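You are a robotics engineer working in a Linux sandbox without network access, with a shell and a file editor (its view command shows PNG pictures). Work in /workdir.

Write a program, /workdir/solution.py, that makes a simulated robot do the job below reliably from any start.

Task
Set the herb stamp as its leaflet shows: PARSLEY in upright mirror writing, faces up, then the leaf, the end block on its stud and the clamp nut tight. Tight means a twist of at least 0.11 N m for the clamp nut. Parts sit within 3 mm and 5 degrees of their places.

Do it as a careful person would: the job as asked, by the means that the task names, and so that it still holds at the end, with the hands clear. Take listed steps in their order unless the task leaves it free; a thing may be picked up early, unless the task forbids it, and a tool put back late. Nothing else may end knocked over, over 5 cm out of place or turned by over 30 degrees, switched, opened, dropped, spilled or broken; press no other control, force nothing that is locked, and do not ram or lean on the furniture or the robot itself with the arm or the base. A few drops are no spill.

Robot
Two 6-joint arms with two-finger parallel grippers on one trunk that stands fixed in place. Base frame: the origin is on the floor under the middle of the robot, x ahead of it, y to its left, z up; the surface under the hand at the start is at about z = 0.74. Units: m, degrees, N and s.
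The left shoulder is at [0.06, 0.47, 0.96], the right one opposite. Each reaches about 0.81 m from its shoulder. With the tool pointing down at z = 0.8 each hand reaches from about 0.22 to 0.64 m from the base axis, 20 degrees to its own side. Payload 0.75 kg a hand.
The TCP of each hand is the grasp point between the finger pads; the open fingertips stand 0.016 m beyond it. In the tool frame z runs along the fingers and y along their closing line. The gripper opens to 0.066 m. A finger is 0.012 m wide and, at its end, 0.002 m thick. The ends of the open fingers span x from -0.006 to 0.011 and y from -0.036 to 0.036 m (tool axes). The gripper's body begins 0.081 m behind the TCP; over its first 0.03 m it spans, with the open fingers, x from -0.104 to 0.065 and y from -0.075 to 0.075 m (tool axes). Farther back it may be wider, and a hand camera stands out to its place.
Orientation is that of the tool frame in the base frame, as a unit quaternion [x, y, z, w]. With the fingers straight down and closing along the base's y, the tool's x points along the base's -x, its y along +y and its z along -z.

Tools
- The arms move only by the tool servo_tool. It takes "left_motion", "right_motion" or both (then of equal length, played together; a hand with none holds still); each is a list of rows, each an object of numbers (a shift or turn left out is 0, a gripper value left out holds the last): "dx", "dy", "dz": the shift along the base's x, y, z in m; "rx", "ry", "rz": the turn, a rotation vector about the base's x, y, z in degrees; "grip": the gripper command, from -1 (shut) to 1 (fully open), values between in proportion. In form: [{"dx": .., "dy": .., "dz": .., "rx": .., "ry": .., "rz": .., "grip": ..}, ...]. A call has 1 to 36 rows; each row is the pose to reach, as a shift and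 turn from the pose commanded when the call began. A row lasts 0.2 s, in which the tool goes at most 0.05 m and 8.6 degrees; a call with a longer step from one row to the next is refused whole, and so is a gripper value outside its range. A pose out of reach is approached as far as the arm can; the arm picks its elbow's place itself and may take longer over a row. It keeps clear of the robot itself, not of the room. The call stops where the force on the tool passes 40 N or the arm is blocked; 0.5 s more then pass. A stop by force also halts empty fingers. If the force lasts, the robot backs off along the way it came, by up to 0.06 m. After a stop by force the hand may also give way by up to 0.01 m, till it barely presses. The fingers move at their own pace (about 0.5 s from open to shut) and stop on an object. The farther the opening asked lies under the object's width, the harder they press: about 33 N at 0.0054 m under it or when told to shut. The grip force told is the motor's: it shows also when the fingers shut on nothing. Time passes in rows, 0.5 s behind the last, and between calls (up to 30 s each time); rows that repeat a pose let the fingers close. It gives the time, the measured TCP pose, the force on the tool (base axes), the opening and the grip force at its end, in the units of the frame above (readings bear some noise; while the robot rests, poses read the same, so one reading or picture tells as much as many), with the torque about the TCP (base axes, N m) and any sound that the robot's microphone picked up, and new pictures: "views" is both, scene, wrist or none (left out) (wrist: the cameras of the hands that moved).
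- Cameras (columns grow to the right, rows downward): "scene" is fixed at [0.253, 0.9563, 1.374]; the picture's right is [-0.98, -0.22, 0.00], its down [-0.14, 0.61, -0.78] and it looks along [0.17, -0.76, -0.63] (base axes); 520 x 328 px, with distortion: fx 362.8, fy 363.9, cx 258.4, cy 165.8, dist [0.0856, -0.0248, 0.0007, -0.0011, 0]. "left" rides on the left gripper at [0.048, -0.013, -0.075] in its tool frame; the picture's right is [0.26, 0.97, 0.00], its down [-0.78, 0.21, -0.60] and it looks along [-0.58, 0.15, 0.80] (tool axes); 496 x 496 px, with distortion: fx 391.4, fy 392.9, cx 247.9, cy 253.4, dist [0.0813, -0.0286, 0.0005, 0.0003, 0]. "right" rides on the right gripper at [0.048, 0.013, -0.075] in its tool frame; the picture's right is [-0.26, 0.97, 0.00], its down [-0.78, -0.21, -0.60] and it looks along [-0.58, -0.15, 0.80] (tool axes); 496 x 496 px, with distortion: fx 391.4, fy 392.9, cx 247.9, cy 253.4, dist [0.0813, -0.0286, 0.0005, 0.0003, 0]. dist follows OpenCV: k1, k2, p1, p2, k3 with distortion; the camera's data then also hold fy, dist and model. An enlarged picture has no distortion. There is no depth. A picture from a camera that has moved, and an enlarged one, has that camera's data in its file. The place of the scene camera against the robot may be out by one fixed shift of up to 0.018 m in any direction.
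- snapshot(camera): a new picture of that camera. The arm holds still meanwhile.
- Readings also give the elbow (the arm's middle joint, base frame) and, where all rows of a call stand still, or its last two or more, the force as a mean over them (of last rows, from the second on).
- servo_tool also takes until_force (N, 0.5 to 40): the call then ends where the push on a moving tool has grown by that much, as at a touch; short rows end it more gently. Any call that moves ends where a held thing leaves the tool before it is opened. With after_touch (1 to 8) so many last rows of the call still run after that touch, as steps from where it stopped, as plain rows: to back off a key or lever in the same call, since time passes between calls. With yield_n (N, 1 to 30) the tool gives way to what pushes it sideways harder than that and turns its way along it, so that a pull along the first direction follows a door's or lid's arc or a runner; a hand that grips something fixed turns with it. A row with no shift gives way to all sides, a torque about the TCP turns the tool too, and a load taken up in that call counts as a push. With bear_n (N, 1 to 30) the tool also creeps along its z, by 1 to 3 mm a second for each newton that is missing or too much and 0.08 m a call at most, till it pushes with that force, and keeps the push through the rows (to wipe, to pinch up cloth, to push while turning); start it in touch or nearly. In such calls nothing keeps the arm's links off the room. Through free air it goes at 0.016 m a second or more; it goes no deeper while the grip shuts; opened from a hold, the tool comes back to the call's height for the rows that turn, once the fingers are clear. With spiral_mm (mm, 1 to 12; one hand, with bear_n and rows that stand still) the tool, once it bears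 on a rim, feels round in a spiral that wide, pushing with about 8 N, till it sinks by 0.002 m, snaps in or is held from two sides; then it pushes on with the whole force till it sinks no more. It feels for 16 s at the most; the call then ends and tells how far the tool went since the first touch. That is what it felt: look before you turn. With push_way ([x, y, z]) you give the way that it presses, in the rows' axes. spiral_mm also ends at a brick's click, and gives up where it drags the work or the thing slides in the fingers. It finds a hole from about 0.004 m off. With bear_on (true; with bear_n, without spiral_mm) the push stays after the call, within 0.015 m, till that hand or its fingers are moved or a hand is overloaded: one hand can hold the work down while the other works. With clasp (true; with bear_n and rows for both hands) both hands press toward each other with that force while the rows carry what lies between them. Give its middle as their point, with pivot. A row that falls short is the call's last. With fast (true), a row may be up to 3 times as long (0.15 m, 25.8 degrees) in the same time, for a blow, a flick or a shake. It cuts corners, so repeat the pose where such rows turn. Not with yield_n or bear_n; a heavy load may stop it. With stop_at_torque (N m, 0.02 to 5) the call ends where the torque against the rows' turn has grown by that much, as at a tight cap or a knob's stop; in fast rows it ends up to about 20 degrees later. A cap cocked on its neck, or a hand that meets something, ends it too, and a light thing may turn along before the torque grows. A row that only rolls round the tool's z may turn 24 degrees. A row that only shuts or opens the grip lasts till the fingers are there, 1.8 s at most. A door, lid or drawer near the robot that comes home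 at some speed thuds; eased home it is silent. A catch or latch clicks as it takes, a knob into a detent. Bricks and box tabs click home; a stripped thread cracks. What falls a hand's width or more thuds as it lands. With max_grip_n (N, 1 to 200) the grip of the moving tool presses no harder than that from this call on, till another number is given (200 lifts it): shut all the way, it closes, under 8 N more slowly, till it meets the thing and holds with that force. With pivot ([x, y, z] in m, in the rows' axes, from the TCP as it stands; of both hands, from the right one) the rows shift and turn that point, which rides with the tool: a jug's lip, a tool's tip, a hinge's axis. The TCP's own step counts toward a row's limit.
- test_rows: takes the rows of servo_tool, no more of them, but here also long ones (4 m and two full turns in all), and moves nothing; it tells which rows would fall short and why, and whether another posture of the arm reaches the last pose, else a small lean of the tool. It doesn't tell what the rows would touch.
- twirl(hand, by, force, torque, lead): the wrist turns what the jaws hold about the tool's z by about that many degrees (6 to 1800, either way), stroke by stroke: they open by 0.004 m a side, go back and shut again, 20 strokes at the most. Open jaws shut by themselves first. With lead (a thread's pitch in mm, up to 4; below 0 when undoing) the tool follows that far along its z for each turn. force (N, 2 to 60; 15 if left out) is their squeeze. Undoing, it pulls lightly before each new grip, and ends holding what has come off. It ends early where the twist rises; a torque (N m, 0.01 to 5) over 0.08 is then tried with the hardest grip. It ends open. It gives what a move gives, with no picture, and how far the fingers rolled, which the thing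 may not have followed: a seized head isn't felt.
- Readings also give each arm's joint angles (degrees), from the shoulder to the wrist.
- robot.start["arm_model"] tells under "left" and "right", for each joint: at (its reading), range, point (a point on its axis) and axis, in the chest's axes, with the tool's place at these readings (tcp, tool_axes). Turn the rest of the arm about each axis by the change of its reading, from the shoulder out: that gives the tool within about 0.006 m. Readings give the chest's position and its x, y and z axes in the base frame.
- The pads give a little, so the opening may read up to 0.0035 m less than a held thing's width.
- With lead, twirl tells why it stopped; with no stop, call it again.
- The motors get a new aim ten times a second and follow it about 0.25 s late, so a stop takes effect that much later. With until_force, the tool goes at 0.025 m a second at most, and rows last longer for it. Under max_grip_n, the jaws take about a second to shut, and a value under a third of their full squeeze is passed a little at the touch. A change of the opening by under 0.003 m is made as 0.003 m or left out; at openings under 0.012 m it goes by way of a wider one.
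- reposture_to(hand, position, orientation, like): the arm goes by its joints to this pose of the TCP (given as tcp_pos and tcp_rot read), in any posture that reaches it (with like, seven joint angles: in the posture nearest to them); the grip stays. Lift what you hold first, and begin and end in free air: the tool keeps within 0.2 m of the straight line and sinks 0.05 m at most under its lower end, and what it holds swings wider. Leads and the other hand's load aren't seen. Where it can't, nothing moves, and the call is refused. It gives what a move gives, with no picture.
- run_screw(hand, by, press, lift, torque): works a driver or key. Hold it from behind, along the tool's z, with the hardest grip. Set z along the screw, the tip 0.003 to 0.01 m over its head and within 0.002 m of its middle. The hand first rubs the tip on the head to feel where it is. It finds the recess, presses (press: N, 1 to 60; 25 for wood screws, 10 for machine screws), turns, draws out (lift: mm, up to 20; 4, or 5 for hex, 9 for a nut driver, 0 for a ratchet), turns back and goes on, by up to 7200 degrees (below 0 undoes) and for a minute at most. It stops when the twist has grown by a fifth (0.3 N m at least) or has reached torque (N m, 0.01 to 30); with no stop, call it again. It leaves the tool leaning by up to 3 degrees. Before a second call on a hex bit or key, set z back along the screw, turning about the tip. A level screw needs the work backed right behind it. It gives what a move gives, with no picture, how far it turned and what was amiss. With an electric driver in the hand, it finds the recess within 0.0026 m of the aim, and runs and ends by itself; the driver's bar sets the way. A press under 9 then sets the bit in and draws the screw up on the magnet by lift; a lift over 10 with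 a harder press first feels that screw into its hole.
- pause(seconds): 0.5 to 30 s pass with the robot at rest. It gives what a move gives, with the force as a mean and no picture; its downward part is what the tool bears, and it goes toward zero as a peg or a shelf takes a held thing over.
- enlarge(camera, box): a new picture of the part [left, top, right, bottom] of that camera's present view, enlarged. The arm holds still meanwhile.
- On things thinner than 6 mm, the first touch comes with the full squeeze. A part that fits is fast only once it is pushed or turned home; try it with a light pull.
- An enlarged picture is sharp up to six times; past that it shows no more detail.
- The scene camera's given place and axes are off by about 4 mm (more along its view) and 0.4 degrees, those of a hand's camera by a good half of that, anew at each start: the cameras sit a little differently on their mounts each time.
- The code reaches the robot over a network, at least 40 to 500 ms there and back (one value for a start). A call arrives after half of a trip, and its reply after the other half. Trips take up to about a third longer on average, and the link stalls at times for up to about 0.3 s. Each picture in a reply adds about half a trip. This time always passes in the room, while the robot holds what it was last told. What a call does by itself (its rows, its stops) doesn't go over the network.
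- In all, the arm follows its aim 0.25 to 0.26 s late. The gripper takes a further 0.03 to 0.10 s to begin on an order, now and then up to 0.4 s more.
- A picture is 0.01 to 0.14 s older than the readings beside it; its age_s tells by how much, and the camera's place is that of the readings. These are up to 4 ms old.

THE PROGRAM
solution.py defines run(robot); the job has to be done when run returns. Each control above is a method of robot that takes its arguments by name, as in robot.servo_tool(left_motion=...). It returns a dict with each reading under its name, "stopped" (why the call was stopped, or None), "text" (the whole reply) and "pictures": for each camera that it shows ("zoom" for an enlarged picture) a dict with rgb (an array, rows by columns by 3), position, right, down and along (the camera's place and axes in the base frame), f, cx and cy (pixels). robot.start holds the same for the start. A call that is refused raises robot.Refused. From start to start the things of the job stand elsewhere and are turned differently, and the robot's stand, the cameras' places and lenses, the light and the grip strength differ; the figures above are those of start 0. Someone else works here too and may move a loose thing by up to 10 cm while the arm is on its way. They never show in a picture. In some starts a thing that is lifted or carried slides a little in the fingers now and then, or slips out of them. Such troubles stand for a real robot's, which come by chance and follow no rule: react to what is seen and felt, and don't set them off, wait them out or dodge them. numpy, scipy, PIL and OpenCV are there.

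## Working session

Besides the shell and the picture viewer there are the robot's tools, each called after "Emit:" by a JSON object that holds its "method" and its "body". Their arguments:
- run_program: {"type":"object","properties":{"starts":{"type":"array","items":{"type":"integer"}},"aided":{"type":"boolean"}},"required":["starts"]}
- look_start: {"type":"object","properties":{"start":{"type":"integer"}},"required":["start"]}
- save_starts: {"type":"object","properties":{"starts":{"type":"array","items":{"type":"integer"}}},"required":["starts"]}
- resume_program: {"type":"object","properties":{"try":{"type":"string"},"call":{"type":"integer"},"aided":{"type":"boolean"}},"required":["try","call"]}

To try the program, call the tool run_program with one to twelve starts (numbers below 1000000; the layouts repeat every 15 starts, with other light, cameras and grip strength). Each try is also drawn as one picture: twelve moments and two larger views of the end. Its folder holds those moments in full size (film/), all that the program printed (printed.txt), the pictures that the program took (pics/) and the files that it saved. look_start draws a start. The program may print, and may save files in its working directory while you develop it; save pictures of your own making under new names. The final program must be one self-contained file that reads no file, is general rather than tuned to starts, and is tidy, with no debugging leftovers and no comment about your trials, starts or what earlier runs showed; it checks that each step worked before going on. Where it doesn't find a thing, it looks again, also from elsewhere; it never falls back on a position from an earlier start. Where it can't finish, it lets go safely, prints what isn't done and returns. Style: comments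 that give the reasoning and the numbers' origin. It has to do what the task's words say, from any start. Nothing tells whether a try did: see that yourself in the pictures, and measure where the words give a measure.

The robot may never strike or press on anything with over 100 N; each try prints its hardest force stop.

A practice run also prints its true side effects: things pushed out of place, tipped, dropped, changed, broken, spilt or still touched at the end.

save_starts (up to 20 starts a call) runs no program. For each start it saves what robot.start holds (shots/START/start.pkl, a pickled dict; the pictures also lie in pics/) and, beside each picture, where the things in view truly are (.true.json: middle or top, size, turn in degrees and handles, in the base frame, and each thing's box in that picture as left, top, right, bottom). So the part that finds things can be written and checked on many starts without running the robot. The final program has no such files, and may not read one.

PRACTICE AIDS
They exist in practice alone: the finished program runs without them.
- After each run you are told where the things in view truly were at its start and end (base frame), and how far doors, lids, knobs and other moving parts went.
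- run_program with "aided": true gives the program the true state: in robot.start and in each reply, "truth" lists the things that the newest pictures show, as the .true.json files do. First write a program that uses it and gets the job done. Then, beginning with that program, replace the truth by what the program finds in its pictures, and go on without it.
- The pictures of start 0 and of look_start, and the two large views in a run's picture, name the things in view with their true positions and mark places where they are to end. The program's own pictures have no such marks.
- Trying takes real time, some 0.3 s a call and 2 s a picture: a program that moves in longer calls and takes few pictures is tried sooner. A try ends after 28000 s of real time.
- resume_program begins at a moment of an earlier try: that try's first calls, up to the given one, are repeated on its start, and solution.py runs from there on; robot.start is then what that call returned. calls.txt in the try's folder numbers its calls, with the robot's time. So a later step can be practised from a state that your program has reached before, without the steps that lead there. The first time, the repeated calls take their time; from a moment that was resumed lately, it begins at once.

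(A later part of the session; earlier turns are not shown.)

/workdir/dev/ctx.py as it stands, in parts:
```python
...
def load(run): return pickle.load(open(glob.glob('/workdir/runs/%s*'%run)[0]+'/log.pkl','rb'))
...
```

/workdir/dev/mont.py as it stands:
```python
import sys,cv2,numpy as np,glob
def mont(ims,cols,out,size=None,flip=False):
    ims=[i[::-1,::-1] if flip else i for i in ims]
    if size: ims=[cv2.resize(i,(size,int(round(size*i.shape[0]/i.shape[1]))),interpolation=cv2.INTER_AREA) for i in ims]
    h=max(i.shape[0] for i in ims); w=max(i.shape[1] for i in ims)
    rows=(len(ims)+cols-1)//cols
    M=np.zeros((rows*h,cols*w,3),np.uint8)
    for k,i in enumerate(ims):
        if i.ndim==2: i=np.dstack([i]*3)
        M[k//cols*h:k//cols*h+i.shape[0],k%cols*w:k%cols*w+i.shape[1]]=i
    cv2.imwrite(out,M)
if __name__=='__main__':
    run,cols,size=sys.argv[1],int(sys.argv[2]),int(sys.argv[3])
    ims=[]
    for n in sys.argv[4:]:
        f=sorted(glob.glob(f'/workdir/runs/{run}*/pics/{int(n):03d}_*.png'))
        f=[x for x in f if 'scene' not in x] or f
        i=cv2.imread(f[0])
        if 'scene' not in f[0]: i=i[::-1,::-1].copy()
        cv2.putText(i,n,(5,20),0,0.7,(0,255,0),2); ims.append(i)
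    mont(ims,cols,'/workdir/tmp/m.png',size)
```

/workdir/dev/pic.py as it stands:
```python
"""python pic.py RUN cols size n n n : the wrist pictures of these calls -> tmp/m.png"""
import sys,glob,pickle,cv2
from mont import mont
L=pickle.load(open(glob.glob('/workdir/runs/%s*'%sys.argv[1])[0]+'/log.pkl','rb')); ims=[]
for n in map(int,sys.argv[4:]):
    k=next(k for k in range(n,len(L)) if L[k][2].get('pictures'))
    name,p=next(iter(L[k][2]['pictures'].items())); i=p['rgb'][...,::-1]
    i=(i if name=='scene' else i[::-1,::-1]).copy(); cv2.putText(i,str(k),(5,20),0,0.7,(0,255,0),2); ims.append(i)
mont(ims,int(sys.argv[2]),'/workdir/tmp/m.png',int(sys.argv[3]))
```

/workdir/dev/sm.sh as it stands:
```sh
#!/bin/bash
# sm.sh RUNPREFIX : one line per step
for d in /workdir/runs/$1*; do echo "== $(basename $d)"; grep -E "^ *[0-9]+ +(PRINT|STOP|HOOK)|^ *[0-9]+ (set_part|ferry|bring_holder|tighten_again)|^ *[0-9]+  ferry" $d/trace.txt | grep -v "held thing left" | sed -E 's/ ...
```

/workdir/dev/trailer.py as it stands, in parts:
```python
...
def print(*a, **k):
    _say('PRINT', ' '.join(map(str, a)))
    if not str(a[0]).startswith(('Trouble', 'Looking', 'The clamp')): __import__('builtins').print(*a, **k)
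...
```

Emit:
{"method": "run_program", "body": {"starts": [201,202,203,204,205,206,207,208], "aided": true}}

```text
start 201: the program ran to its end; ended at 1077 s after 441 calls; force stops 0; side effects: none; picture: runs/041_start201/film.png
truly, at the start (base frame, m): stamp holder middle [0.358, -0.041, 0.758], turned 176.0 degrees; letter e block middle [0.651, 0.271, 0.755], turned -145.0 degrees; letter s block middle [0.495, 0.067, 0.755], turned 135.0 degrees; letter a block middle [0.348, 0.146, 0.755], turned 154.0 degrees; letter p block middle [0.442, 0.151, 0.755], turned 99.0 degrees; leaf block middle [0.486, 0.461, 0.755], turned 50.0 degrees; letter y block middle [0.299, 0.232, 0.755], turned 22.0 degrees; letter r block middle [0.402, 0.059, 0.755], turned -55.0 degrees; letter l block middle [0.342, 0.079, 0.755], turned -132.0 degrees; end block middle [0.536, -0.023, 0.748], turned 13.0 degrees; clamp nut middle [0.559, 0.047, 0.746], turned -42.0 degrees; thumb nut middle [0.444, -0.27, 0.747], turned -90.0 degrees; letter t block middle [0.539, 0.279, 0.763], turned -90.0 degrees; letter f block middle [0.487, 0.363, 0.763], turned -90.0 degrees; thumb nut middle [0.514, -0.26, 0.747], turned -90.0 degrees; letter board middle [0.539, 0.3, 0.746], turned -90.0 degrees
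truly, at the end (base frame, m): stamp holder middle [0.351, 0.021, 0.758], turned -149.0 degrees; letter e block middle [0.352, 0.021, 0.763], turned -149.0 degrees; letter s block middle [0.323, 0.004, 0.763], turned -149.0 degrees; letter a block middle [0.293, -0.013, 0.763], turned -149.0 degrees; letter p block middle [0.279, -0.022, 0.763], turned -149.0 degrees; leaf block middle [0.381, 0.039, 0.763], turned -149.0 degrees; letter y block middle [0.366, 0.03, 0.763], turned -149.0 degrees; letter r block middle [0.308, -0.005, 0.763], turned -149.0 degrees; letter l block middle [0.337, 0.013, 0.763], turned -149.0 degrees; end block middle [0.412, 0.057, 0.756], turned -150.0 degrees; clamp nut middle [0.423, 0.063, 0.77], turned 164.0 degrees; ribbon die middle [0.449, -0.56, 0.747], turned -90.0 degrees; clover die middle [0.459, -0.64, 0.747], turned -90.0 degrees; square die middle [0.464, -0.72, 0.747], turned -90.0 degrees; bridge bar middle [0.439, -0.405, 0.746], turned -87.0 degrees; piston middle [0.541, -0.605, 0.753], turned -90.0 degrees
The stamp is set and the clamp nut is tight.
calls 442 sim 1077 real 643 cpu 94

start 202: the program ran to its end; ended at 1212 s after 464 calls; force stops 0; side effects: none; picture: runs/041_start202/film.png
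truly, at the start (base frame, m): stamp holder middle [0.564, -0.29, 0.758], turned 82.0 degrees; letter e block middle [0.331, -0.143, 0.755], turned 56.0 degrees; letter s block middle [0.471, 0.164, 0.751], turned 70.0 degrees; letter a block middle [0.523, -0.143, 0.755], turned -93.0 degrees; letter p block middle [0.579, -0.133, 0.755], turned 1.0 degrees; leaf block middle [0.651, 0.208, 0.755], turned 134.0 degrees; letter y block middle [0.38, -0.125, 0.755], turned -43.0 degrees; letter r block middle [0.473, -0.216, 0.755], turned -145.0 degrees; letter l block middle [0.449, -0.077, 0.755], turned -6.0 degrees; end block middle [0.429, -0.374, 0.748], turned 29.0 degrees; clamp nut middle [0.436, -0.308, 0.746], turned 119.0 degrees; letter f block middle [0.487, 0.113, 0.763], turned -90.0 degrees; thumb nut middle [0.444, -0.52, 0.747], turned -90.0 degrees; letter t block middle [0.539, 0.029, 0.763], turned -90.0 degrees; letter board middle [0.539, 0.05, 0.746], turned -90.0 degrees; thumb nut middle [0.514, -0.51, 0.747], turned -90.0 degrees
truly, at the end (base frame, m): stamp holder middle [0.532, -0.288, 0.758], turned 92.0 degrees; letter e block middle [0.532, -0.289, 0.763], turned 92.0 degrees; letter s block middle [0.531, -0.255, 0.763], turned 92.0 degrees; letter a block middle [0.53, -0.221, 0.763], turned 92.0 degrees; letter p block middle [0.53, -0.204, 0.763], turned 92.0 degrees; leaf block middle [0.533, -0.325, 0.763], turned 92.0 degrees; letter y block middle [0.532, -0.306, 0.763], turned 91.0 degrees; letter r block middle [0.53, -0.238, 0.763], turned 92.0 degrees; letter l block middle [0.532, -0.272, 0.763], turned 92.0 degrees; end block middle [0.534, -0.36, 0.756], turned 92.0 degrees; clamp nut middle [0.534, -0.371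, 0.77], turned -163.0 degrees; bridge bar middle [0.439, -0.655, 0.746], turned -87.0 degrees; thumb nut middle [0.444, -0.52, 0.747], turned -90.0 degrees; thumb nut middle [0.514, -0.51, 0.747], turned -90.0 degrees; ribbon die middle [0.449, -0.81, 0.747], turned -90.0 degrees; press screw middle [0.619, -0.51, 0.776], turned -90.0 degrees
The stamp is set and the clamp nut is tight.
calls 465 sim 1212 real 690 cpu 123

start 203: the program ran to its end; ended at 1131 s after 428 calls; force stops 0; side effects: none; picture: runs/041_start203/film.png
truly, at the start (base frame, m): stamp holder middle [0.327, -0.011, 0.758], turned 83.0 degrees; letter e block middle [0.471, 0.503, 0.755], turned 5.0 degrees; letter s block middle [0.47, 0.116, 0.755], turned -27.0 degrees; letter a block middle [0.532, 0.475, 0.755], turned -34.0 degrees; letter p block middle [0.56, 0.181, 0.755], turned -139.0 degrees; leaf block middle [0.712, 0.416, 0.755], turned 39.0 degrees; letter y block middle [0.506, 0.198, 0.755], turned 45.0 degrees; letter r block middle [0.309, 0.264, 0.755], turned -154.0 degrees; letter l block middle [0.38, 0.167, 0.755], turned 44.0 degrees; end block middle [0.495, -0.078, 0.748], turned -115.0 degrees; clamp nut middle [0.437, 0.023, 0.746], turned -15.0 degrees; letter t block middle [0.539, 0.329, 0.763], turned -90.0 degrees; letter f block middle [0.487, 0.413, 0.763], turned -90.0 degrees; letter board middle [0.539, 0.35, 0.746], turned -90.0 degrees; letter v block middle [0.591, 0.287, 0.763], turned -90.0 degrees; letter b block middle [0.591, 0.371, 0.763], turned -90.0 degrees
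truly, at the end (base frame, m): stamp holder middle [0.309, 0.06, 0.758], turned 72.0 degrees; letter e block middle [0.309, 0.059, 0.763], turned 72.0 degrees; letter s block middle [0.319, 0.091, 0.763], turned 72.0 degrees; letter a block middle [0.329, 0.124, 0.763], turned 72.0 degrees; letter p block middle [0.335, 0.14, 0.763], turned 72.0 degrees; leaf block middle [0.298, 0.027, 0.763], turned 72.0 degrees; letter y block middle [0.303, 0.043, 0.763], turned 72.0 degrees; letter r block middle [0.324, 0.108, 0.763], turned 72.0 degrees; letter l block middle [0.313, 0.075, 0.763], turned 72.0 degrees; end block middle [0.287, -0.007, 0.756], turned 71.0 degrees; clamp nut middle [0.283, -0.019, 0.77], turned 27.0 degrees; clover die middle [0.459, -0.59, 0.747], turned -90.0 degrees; ribbon die middle [0.449, -0.51, 0.747], turned -90.0 degrees; square die middle [0.464, -0.67, 0.747], turned -90.0 degrees; piston middle [0.541, -0.555, 0.753], turned -90.0 degrees; letter f block middle [0.487, 0.413, 0.763], turned -90.0 degrees
The stamp is set and the clamp nut is tight.
calls 429 sim 1130 real 645 cpu 99

start 204: the program ran to its end; ended at 1175 s after 457 calls; force stops 0; side effects: none; picture: runs/041_start204/film.png
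truly, at the start (base frame, m): stamp holder middle [0.379, -0.039, 0.758], turned 149.0 degrees; letter e block middle [0.616, 0.005, 0.755], turned -88.0 degrees; letter s block middle [0.541, 0.328, 0.755], turned 13.0 degrees; letter a block middle [0.656, 0.106, 0.755], turned 19.0 degrees; letter p block middle [0.687, 0.226, 0.755], turned -81.0 degrees; leaf block middle [0.532, -0.178, 0.755], turned 130.0 degrees; letter y block middle [0.682, 0.293, 0.755], turned -134.0 degrees; letter r block middle [0.349, 0.059, 0.755], turned -47.0 degrees; letter l block middle [0.297, 0.11, 0.755], turned -109.0 degrees; end block middle [0.538, -0.073, 0.748], turned -168.0 degrees; clamp nut middle [0.499, -0.29, 0.746], turned 117.0 degrees; letter f block middle [0.487, 0.213, 0.763], turned -90.0 degrees; letter t block middle [0.539, 0.129, 0.763], turned -90.0 degrees; letter board middle [0.539, 0.15, 0.746], turned -90.0 degrees; letter b block middle [0.591, 0.171, 0.763], turned -90.0 degrees; letter v block middle [0.591, 0.087, 0.763], turned -90.0 degrees
truly, at the end (base frame, m): stamp holder middle [0.378, -0.04, 0.758], turned 148.0 degrees; letter e block middle [0.379, -0.041, 0.763], turned 148.0 degrees; letter s block middle [0.35, -0.023, 0.763], turned 148.0 degrees; letter a block middle [0.321, -0.004, 0.763], turned 148.0 degrees; letter p block middle [0.307, 0.004, 0.763], turned 148.0 degrees; leaf block middle [0.409, -0.059, 0.763], turned 148.0 degrees; letter y block middle [0.394, -0.05, 0.763], turned 148.0 degrees; letter r block middle [0.336, -0.013, 0.763], turned 148.0 degrees; letter l block middle [0.364, -0.032, 0.763], turned 148.0 degrees; end block middle [0.439, -0.077, 0.756], turned 148.0 degrees; clamp nut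 middle [0.449, -0.084, 0.77], turned -108.0 degrees; bridge bar middle [0.439, -0.555, 0.746], turned -87.0 degrees; ribbon die middle [0.449, -0.71, 0.747], turned -90.0 degrees; thumb nut middle [0.444, -0.42, 0.747], turned -90.0 degrees; clover die middle [0.459, -0.79, 0.747], turned -90.0 degrees; thumb nut middle [0.514, -0.41, 0.747], turned -90.0 degrees
The stamp is set and the clamp nut is tight.
calls 458 sim 1174 real 651 cpu 97

start 205: the program ran to its end; ended at 1536 s after 580 calls; force stops 0; side effects: none; picture: runs/041_start205/film.png
truly, at the start (base frame, m): stamp holder middle [0.488, -0.074, 0.758], turned -111.0 degrees; letter e block middle [0.583, 0.059, 0.755], turned -146.0 degrees; letter s block middle [0.684, 0.329, 0.755], turned 134.0 degrees; letter a block middle [0.455, 0.059, 0.755], turned -130.0 degrees; letter p block middle [0.51, 0.098, 0.755], turned 87.0 degrees; leaf block middle [0.62, 0.437, 0.755], turned 81.0 degrees; letter y block middle [0.344, 0.015, 0.755], turned -140.0 degrees; letter r block middle [0.657, 0.24, 0.755], turned -44.0 degrees; letter l block middle [0.656, 0.188, 0.751], turned -85.0 degrees; end block middle [0.348, 0.27, 0.748], turned -163.0 degrees; clamp nut middle [0.396, 0.079, 0.746], turned -176.0 degrees; letter f block middle [0.487, 0.313, 0.763], turned -90.0 degrees; letter t block middle [0.539, 0.229, 0.763], turned -90.0 degrees; letter board middle [0.539, 0.25, 0.746], turned -90.0 degrees; letter v block middle [0.591, 0.187, 0.763], turned -90.0 degrees; letter b block middle [0.591, 0.271, 0.763], turned -90.0 degrees
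truly, at the end (base frame, m): stamp holder middle [0.43, -0.23, 0.758], turned -111.0 degrees; letter e block middle [0.43, -0.229, 0.763], turned -111.0 degrees; letter s block middle [0.418, -0.261, 0.763], turned -111.0 degrees; letter a block middle [0.406, -0.293, 0.763], turned -110.0 degrees; letter p block middle [0.4, -0.309, 0.763], turned -110.0 degrees; leaf block middle [0.442, -0.197, 0.763], turned -110.0 degrees; letter y block middle [0.436, -0.213, 0.763], turned -110.0 degrees; letter r block middle [0.412, -0.277, 0.763], turned -111.0 degrees; letter l block middle [0.424, -0.245, 0.763], turned -111.0 degrees; end block middle [0.454, -0.163, 0.756], turned -110.0 degrees; clamp nut middle [0.459, -0.152, 0.77], turned 62.0 degrees; ribbon die middle [0.449, -0.61, 0.747], turned -90.0 degrees; clover die middle [0.459, -0.69, 0.747], turned -90.0 degrees; bridge bar middle [0.439, -0.455, 0.746], turned -87.0 degrees; square die middle [0.464, -0.77, 0.747], turned -90.0 degrees; piston middle [0.541, -0.655, 0.753], turned -90.0 degrees
The stamp is set and the clamp nut is tight.
calls 581 sim 1536 real 791 cpu 153

start 206: the program ran to its end; ended at 1253 s after 475 calls; force stops 0; side effects: none; picture: runs/041_start206/film.png
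truly, at the start (base frame, m): stamp holder middle [0.517, 0.083, 0.758], turned 9.0 degrees; letter e block middle [0.465, 0.446, 0.755], turned 178.0 degrees; letter s block middle [0.367, 0.085, 0.755], turned -170.0 degrees; letter a block middle [0.768, 0.329, 0.755], turned -155.0 degrees; letter p block middle [0.37, 0.192, 0.755], turned -2.0 degrees; leaf block middle [0.405, 0.243, 0.755], turned 146.0 degrees; letter y block middle [0.638, 0.162, 0.755], turned 153.0 degrees; letter r block middle [0.685, 0.176, 0.755], turned 121.0 degrees; letter l block middle [0.452, 0.328, 0.755], turned 66.0 degrees; end block middle [0.432, -0.015, 0.748], turned 52.0 degrees; clamp nut middle [0.608, -0.041, 0.746], turned -44.0 degrees; letter f block middle [0.537, 0.363, 0.763], turned -90.0 degrees; letter t block middle [0.589, 0.279, 0.763], turned -90.0 degrees; letter board middle [0.589, 0.3, 0.746], turned -90.0 degrees; letter v block middle [0.641, 0.237, 0.763], turned -90.0 degrees; letter b block middle [0.641, 0.321, 0.763], turned -90.0 degrees
truly, at the end (base frame, m): stamp holder middle [0.365, 0.024, 0.758], turned 30.0 degrees; letter e block middle [0.364, 0.024, 0.763], turned 29.0 degrees; letter s block middle [0.394, 0.04, 0.763], turned 29.0 degrees; letter a block middle [0.424, 0.057, 0.763], turned 29.0 degrees; letter p block middle [0.438, 0.066, 0.763], turned 29.0 degrees; leaf block middle [0.335, 0.007, 0.763], turned 29.0 degrees; letter y block middle [0.35, 0.015, 0.763], turned 29.0 degrees; letter r block middle [0.409, 0.049, 0.763], turned 29.0 degrees; letter l block middle [0.379, 0.032, 0.763], turned 29.0 degrees; end block middle [0.303, -0.011, 0.756], turned 29.0 degrees; clamp nut middle [0.293, -0.017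, 0.77], turned -31.0 degrees; ribbon die middle [0.499, -0.56, 0.747], turned -90.0 degrees; clover die middle [0.509, -0.64, 0.747], turned -90.0 degrees; square die middle [0.514, -0.72, 0.747], turned -90.0 degrees; piston middle [0.591, -0.605, 0.753], turned -90.0 degrees; letter f block middle [0.537, 0.363, 0.763], turned -90.0 degrees
The stamp is set and the clamp nut is tight.
calls 476 sim 1253 real 693 cpu 98

start 207: the program ran to its end; ended at 1353 s after 513 calls; force stops 0; side effects: none; picture: runs/041_start207/film.png
truly, at the start (base frame, m): stamp holder middle [0.545, -0.031, 0.758], turned -92.0 degrees; letter e block middle [0.662, 0.234, 0.755], turned 157.0 degrees; letter s block middle [0.454, 0.025, 0.755], turned 63.0 degrees; letter a block middle [0.455, -0.022, 0.755], turned -20.0 degrees; letter p block middle [0.341, 0.15, 0.755], turned -166.0 degrees; leaf block middle [0.323, 0.034, 0.755], turned 169.0 degrees; letter y block middle [0.606, 0.086, 0.755], turned 65.0 degrees; letter r block middle [0.509, 0.433, 0.755], turned -37.0 degrees; letter l block middle [0.546, 0.135, 0.755], turned -133.0 degrees; end block middle [0.325, -0.056, 0.748], turned 37.0 degrees; clamp nut middle [0.485, 0.109, 0.746], turned -81.0 degrees; letter f block middle [0.487, 0.313, 0.763], turned -90.0 degrees; letter t block middle [0.539, 0.229, 0.763], turned -90.0 degrees; thumb nut middle [0.444, -0.32, 0.747], turned -90.0 degrees; letter board middle [0.539, 0.25, 0.746], turned -90.0 degrees; thumb nut middle [0.514, -0.31, 0.747], turned -90.0 degrees
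truly, at the end (base frame, m): stamp holder middle [0.445, -0.19, 0.758], turned -90.0 degrees; letter e block middle [0.445, -0.189, 0.763], turned -90.0 degrees; letter s block middle [0.445, -0.223, 0.763], turned -90.0 degrees; letter p block middle [0.445, -0.274, 0.763], turned -90.0 degrees; leaf block middle [0.445, -0.155, 0.763], turned -90.0 degrees; letter y block middle [0.445, -0.172, 0.763], turned -90.0 degrees; letter r block middle [0.445, -0.24, 0.763], turned -90.0 degrees; letter l block middle [0.445, -0.206, 0.763], turned -90.0 degrees; end block middle [0.444, -0.119, 0.756], turned -90.0 degrees; clamp nut middle [0.445, -0.107, 0.77], turned -170.0 degrees; ribbon die middle [0.449, -0.61, 0.747], turned -90.0 degrees; clover die middle [0.459, -0.69, 0.747], turned -90.0 degrees; bridge bar middle [0.439, -0.455, 0.746], turned -87.0 degrees; square die middle [0.464, -0.77, 0.747], turned -90.0 degrees; piston middle [0.541, -0.655, 0.753], turned -90.0 degrees; thumb nut middle [0.444, -0.32, 0.747], turned -90.0 degrees
The stamp is set and the clamp nut is tight.
calls 514 sim 1352 real 702 cpu 109

start 208: the program ran to its end; ended at 1058 s after 442 calls; force stops 0; side effects: none; picture: runs/041_start208/film.png
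truly, at the start (base frame, m): stamp holder middle [0.496, -0.102, 0.758], turned -26.0 degrees; letter e block middle [0.784, 0.43, 0.755], turned -92.0 degrees; letter s block middle [0.553, 0.041, 0.755], turned -45.0 degrees; letter a block middle [0.784, 0.366, 0.755], turned 99.0 degrees; letter p block middle [0.65, 0.107, 0.755], turned 170.0 degrees; leaf block middle [0.461, 0.216, 0.755], turned 66.0 degrees; letter y block middle [0.509, 0.238, 0.755], turned -39.0 degrees; letter r block middle [0.656, 0.429, 0.755], turned -40.0 degrees; letter l block middle [0.453, 0.282, 0.755], turned 162.0 degrees; end block middle [0.604, 0.162, 0.748], turned 34.0 degrees; clamp nut middle [0.492, 0.109, 0.746], turned -133.0 degrees; thumb nut middle [0.544, -0.27, 0.747], turned -90.0 degrees; thumb nut middle [0.614, -0.26, 0.747], turned -90.0 degrees; bridge bar middle [0.539, -0.405, 0.746], turned -87.0 degrees
truly, at the end (base frame, m): stamp holder middle [0.373, 0.028, 0.758], turned 30.0 degrees; letter e block middle [0.373, 0.027, 0.763], turned 30.0 degrees; letter s block middle [0.402, 0.044, 0.763], turned 30.0 degrees; letter a block middle [0.432, 0.061, 0.763], turned 30.0 degrees; letter p block middle [0.446, 0.07, 0.763], turned 30.0 degrees; leaf block middle [0.343, 0.01, 0.763], turned 30.0 degrees; letter y block middle [0.358, 0.019, 0.763], turned 30.0 degrees; letter r block middle [0.417, 0.053, 0.763], turned 30.0 degrees; letter l block middle [0.388, 0.036, 0.763], turned 30.0 degrees; end block middle [0.313, -0.008, 0.756], turned 30.0 degrees; clamp nut middle [0.302, -0.014, 0.77], turned 122.0 degrees; ribbon die middle [0.549, -0.56, 0.747], turned -90.0 degrees; clover die middle [0.559, -0.64, 0.747], turned -90.0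 degrees; square die middle [0.564, -0.72, 0.747], turned -90.0 degrees; bridge bar middle [0.539, -0.405, 0.746], turned -87.0 degrees; piston middle [0.641, -0.605, 0.753], turned -90.0 degrees
The stamp is set and the clamp nut is tight.
calls 443 sim 1058 real 620 cpu 93
```

View /workdir/runs/041_start207/film.png

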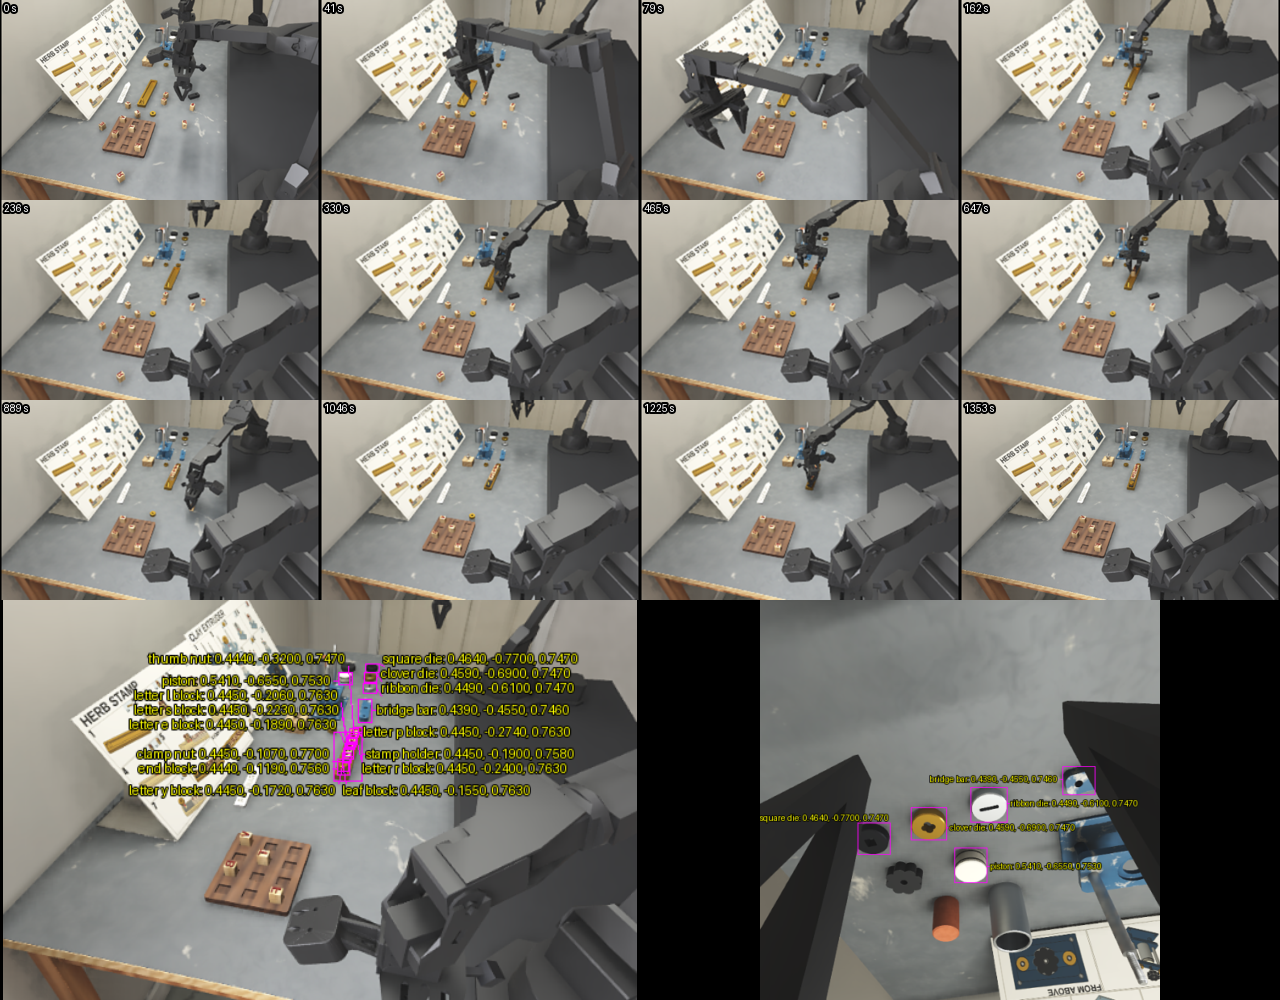

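```bash
cd /workdir && bash dev/sm.sh 041 50 900; grep -h "twist of" runs/041*/trace.txt | cut -c1-80
```

```text
== 041_start201
 42 bring_holder;42 ferry R;65 !holder lies otherwise than it seemed to;65 bring_holder;83 + P;108 + A;127 + R;150 ferry S;165 + S;187 + L;208 ferry E;225 + E;246 + Y;270 + leaf;297 ferry end block;313 + end block;337 ferry clamp nut;350 + clamp nut;428 STOP stopped in row 4 (left hand): the torque;432 The clamp nut took a twist of 0.21 N m;437 The stamp is set and the clamp nut is tight.;441 calls 442 sim 1077 real 643 cpu 94;

== 041_start202
 36 bring_holder;50 ferry P;53 !P is not where it was;53 ? P;61 ferry P;75 + P;97 + A;120 ferry R;132 + R;153 ferry S;169 ? S;180 + S;206 + L;228 + E;249 + Y;271 ferry leaf;290 + leaf;319 + end block;342 !end block is not in its place;344 + end block;350 !fingers missed the end block;354 + end block;374 + clamp nut;450 STOP stopped in row 3 (right hand): the torqu;454 The clamp nut took a twist of 0.19 N m;461 The stamp is set and the clamp nut is tight.;464 calls 465 sim 1212 real 690 cpu 123;

== 041_start203
 41 bring_holder;56 + P;82 + A;105 + R;127 + S;139 !row is not where it was;149 + S;169 + L;189 + E;211 + Y;234 ferry leaf;237 !leaf is not where it was;237 ? leaf;243 ferry leaf;257 + leaf;277 ferry end block;292 + end block;299 !end block is not where it was;301 ? end block;309 + end block;327 ferry clamp nut;341 + clamp nut;415 STOP stopped in row 16 (left hand): the torqu;418 The clamp nut took a twist of 0.24 N m;425 The stamp is set and the clamp nut is tight.;428 calls 429 sim 1130 real 645 cpu 99;

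== 041_start204
 45 ferry P;62 + P;88 ferry A;105 + A;132 ferry R;145 + R;166 ferry S;184 + S;211 ferry L;223 + L;246 ferry E;259 + E;281 ferry Y;298 + Y;323 + leaf;344 ferry end block;356 + end block;372 + clamp nut;442 STOP stopped in row 18 (right hand): the torq;446 The clamp nut took a twist of 0.19 N m;453 The stamp is set and the clamp nut is tight.;457 calls 458 sim 1174 real 651 cpu 97;

== 041_start205
 42 bring_holder;58 ferry P;73 + P;97 ferry A;111 + A;132 ferry R;150 + R;174 ferry S;193 + S;219 ferry L;226 !L is not where it was;228 ? L;238 ferry L;255 ? L;265 ferry L;285 ? L;294 + L;317 ferry E;333 + E;358 + Y;383 ferry leaf;399 + leaf;424 ferry end block;442 + end block;465 ferry clamp nut;481 + clamp nut;566 STOP stopped in row 10 (right hand): the torq;572 The clamp nut took a twist of 0.15 N m;577 The stamp is set and the clamp nut is tight.;580 calls 581 sim 1536 real 791 cpu 153;

== 041_start206
 44 bring_holder;60 + P;83 ferry A;97 + A;123 ferry R;137 + R;164 + S;188 + L;211 ferry E;225 + E;249 ferry Y;262 + Y;285 ferry leaf;297 + leaf;324 ferry end block;336 + end block;353 ferry clamp nut;368 + clamp nut;448 STOP stopped in row 19 (left hand): the torqu;465 The clamp nut took a twist of 0.15 N m;472 The stamp is set and the clamp nut is tight.;475 calls 476 sim 1253 real 693 cpu 98;

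== 041_start207
 42 bring_holder;57 ferry P;73 + P;98 ferry A;110 + A;131 ferry R;147 + R;171 ferry S;184 + S;204 ferry L;219 + L;246 ferry E;262 + E;288 ferry Y;303 + Y;327 + leaf;351 + end block;374 ferry clamp nut;384 ? clamp nut;393 ferry clamp nut;408 + clamp nut;499 STOP stopped in row 8 (right hand): the torqu;503 The clamp nut took a twist of 0.19 N m;510 The stamp is set and the clamp nut is tight.;513 calls 514 sim 1352 real 702 cpu 109;

== 041_start208
 41 bring_holder;59 ferry P;72 + P;100 ferry A;114 + A;137 ferry R;150 + R;173 ferry S;186 + S;208 ferry L;221 + L;243 ferry E;257 + E;282 + Y;306 + leaf;326 ferry end block;340 + end block;360 + clamp nut;430 STOP stopped in row 20 (left hand): the torqu;433 The clamp nut took a twist of 0.26 N m;439 The stamp is set and the clamp nut is tight.;442 calls 443 sim 1058 real 620 cpu 93;

 432    PRINT The clamp nut took a twist of 0.21 N m
 454    PRINT The clamp nut took a twist of 0.19 N m
 418    PRINT The clamp nut took a twist of 0.24 N m
 446    PRINT The clamp nut took a twist of 0.19 N m
 572    PRINT The clamp nut took a twist of 0.15 N m
 465    PRINT The clamp nut took a twist of 0.15 N m
 503    PRINT The clamp nut took a twist of 0.19 N m
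 433    PRINT The clamp nut took a twist of 0.26 N m
```

```bash
cd /workdir/dev && python - <<'E'
import pickle
for run,a,b in (('041_start205',556,575),('041_start206',440,468)):
    L=pickle.load(open(f'/workdir/runs/{run}/log.pkl','rb'))
    side='right' if run.endswith('205') else 'left'
    print(run)
    for i in range(a,b):
        n,k,r=L[i]
        T=[t for t in r.get('truth') or [] if t['name']=='clamp nut']
        print(i,r[side+'_joint angles'][-1],r[side+'_torque'][2],r[side+'_gripper_width'],r[side+'_grasp_force'],(r['stopped'] or '')[:30],[(t['yaw'],t['centre'][2]) for t in T])
E
python - <<'E'
import pickle
L=pickle.load(open('/workdir/runs/041_start207/log.pkl','rb'))
print([i for i,(n,k,r) in enumerate(L) if r.get('pictures') and i>495])
E
```

```text
041_start205
556 -4.2 0.05 0.0243 21.9  [(91.0, 0.772)]
557 153.5 0.08 0.0243 21.9  [(-67.0, 0.771)]
558 161.5 0.08 0.0243 21.6  [(-75.0, 0.771)]
559 162.1 -0.02 0.0384 0.0  [(-75.0, 0.771)]
560 4.1 -0.04 0.0384 0.0  [(-75.0, 0.771)]
561 -153.7 0.0 0.0384 0.0  [(-75.0, 0.771)]
562 -161.5 -0.09 0.0384 0.1  [(-75.0, 0.771)]
563 -161.5 -0.05 0.0384 0.1  [(-75.0, 0.771)]
564 -161.8 -0.04 0.0249 21.9  [(-74.0, 0.771)]
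565 -4.8 0.04 0.0249 22.2  [(128.0, 0.771)]
566 60.8 -0.11 0.0251 22.0 stopped in row 10 (right hand) [(63.0, 0.77)]
567 61.4 0.18 0.0251 22.2  [(63.0, 0.77)]
568 62.6 0.24 0.0251 21.6  [(63.0, 0.77)]
569 64.8 0.18 0.0251 21.9  [(63.0, 0.77)]
570 66.0 0.22 0.0251 22.4  [(62.0, 0.77)]
571 67.3 0.19 0.0251 22.2  [(62.0, 0.77)]
572 69.0 0.19 0.0251 21.7  [(62.0, 0.77)]
573 69.6 0.07 0.0382 0.1  [(62.0, 0.77)]
574 69.6 -0.02 0.0382 0.1  [(62.0, 0.77)]
041_start206
440 -161.7 0.02 0.0385 0.1  [(-91.0, 0.771)]
441 -4.6 -0.03 0.0385 0.1  [(-91.0, 0.771)]
442 153.2 -0.03 0.0385 0.1  [(-91.0, 0.771)]
443 161.6 -0.01 0.0385 0.0  [(-91.0, 0.771)]
444 161.6 -0.04 0.0385 0.0  [(-91.0, 0.771)]
445 161.3 0.02 0.0385 0.1  [(-91.0, 0.771)]
446 161.3 0.04 0.025 25.1  [(-91.0, 0.771)]
447 4.4 0.03 0.025 24.6  [(112.0, 0.771)]
448 -135.2 -0.2 0.025 24.9 stopped in row 19 (left hand): [(-27.0, 0.77)]
449 -135.6 0.19 0.025 25.4  [(-28.0, 0.77)]
450 -137.0 0.17 0.025 25.3  [(-28.0, 0.77)]
451 -138.6 0.22 0.025 25.3  [(-28.0, 0.77)]
452 -139.8 0.2 0.025 24.9  [(-29.0, 0.77)]
453 -142.0 0.17 0.025 25.0  [(-29.0, 0.77)]
454 -143.4 0.15 0.025 25.1  [(-29.0, 0.77)]
455 -144.6 0.17 0.025 24.9  [(-29.0, 0.77)]
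456 -146.4 0.15 0.025 24.8  [(-30.0, 0.77)]
457 -148.3 0.06 0.0247 25.7  [(-30.0, 0.77)]
458 -149.7 0.08 0.0246 24.6  [(-30.0, 0.77)]
459 -151.1 0.07 0.0244 24.6  [(-30.0, 0.77)]
460 -152.8 0.1 0.0244 24.6  [(-30.0, 0.77)]
461 -154.2 0.12 0.0242 25.2  [(-30.0, 0.77)]
462 -155.5 0.13 0.0242 24.9  [(-30.0, 0.77)]
463 -157.2 0.16 0.0242 25.1  [(-30.0, 0.77)]
464 -158.5 0.22 0.0242 24.7  [(-31.0, 0.77)]
465 -160.3 0.23 0.0242 25.0  [(-31.0, 0.77)]
466 -160.8 0.08 0.0383 0.1  [(-31.0, 0.77)]
467 -160.8 -0.05 0.0383 0.1  [(-31.0, 0.77)]
[496, 508, 510, 513]
```

```bash
cd /workdir/dev && python pic.py 041_start207 2 496 508 510 >/dev/null; echo ok
```

```text
ok
```

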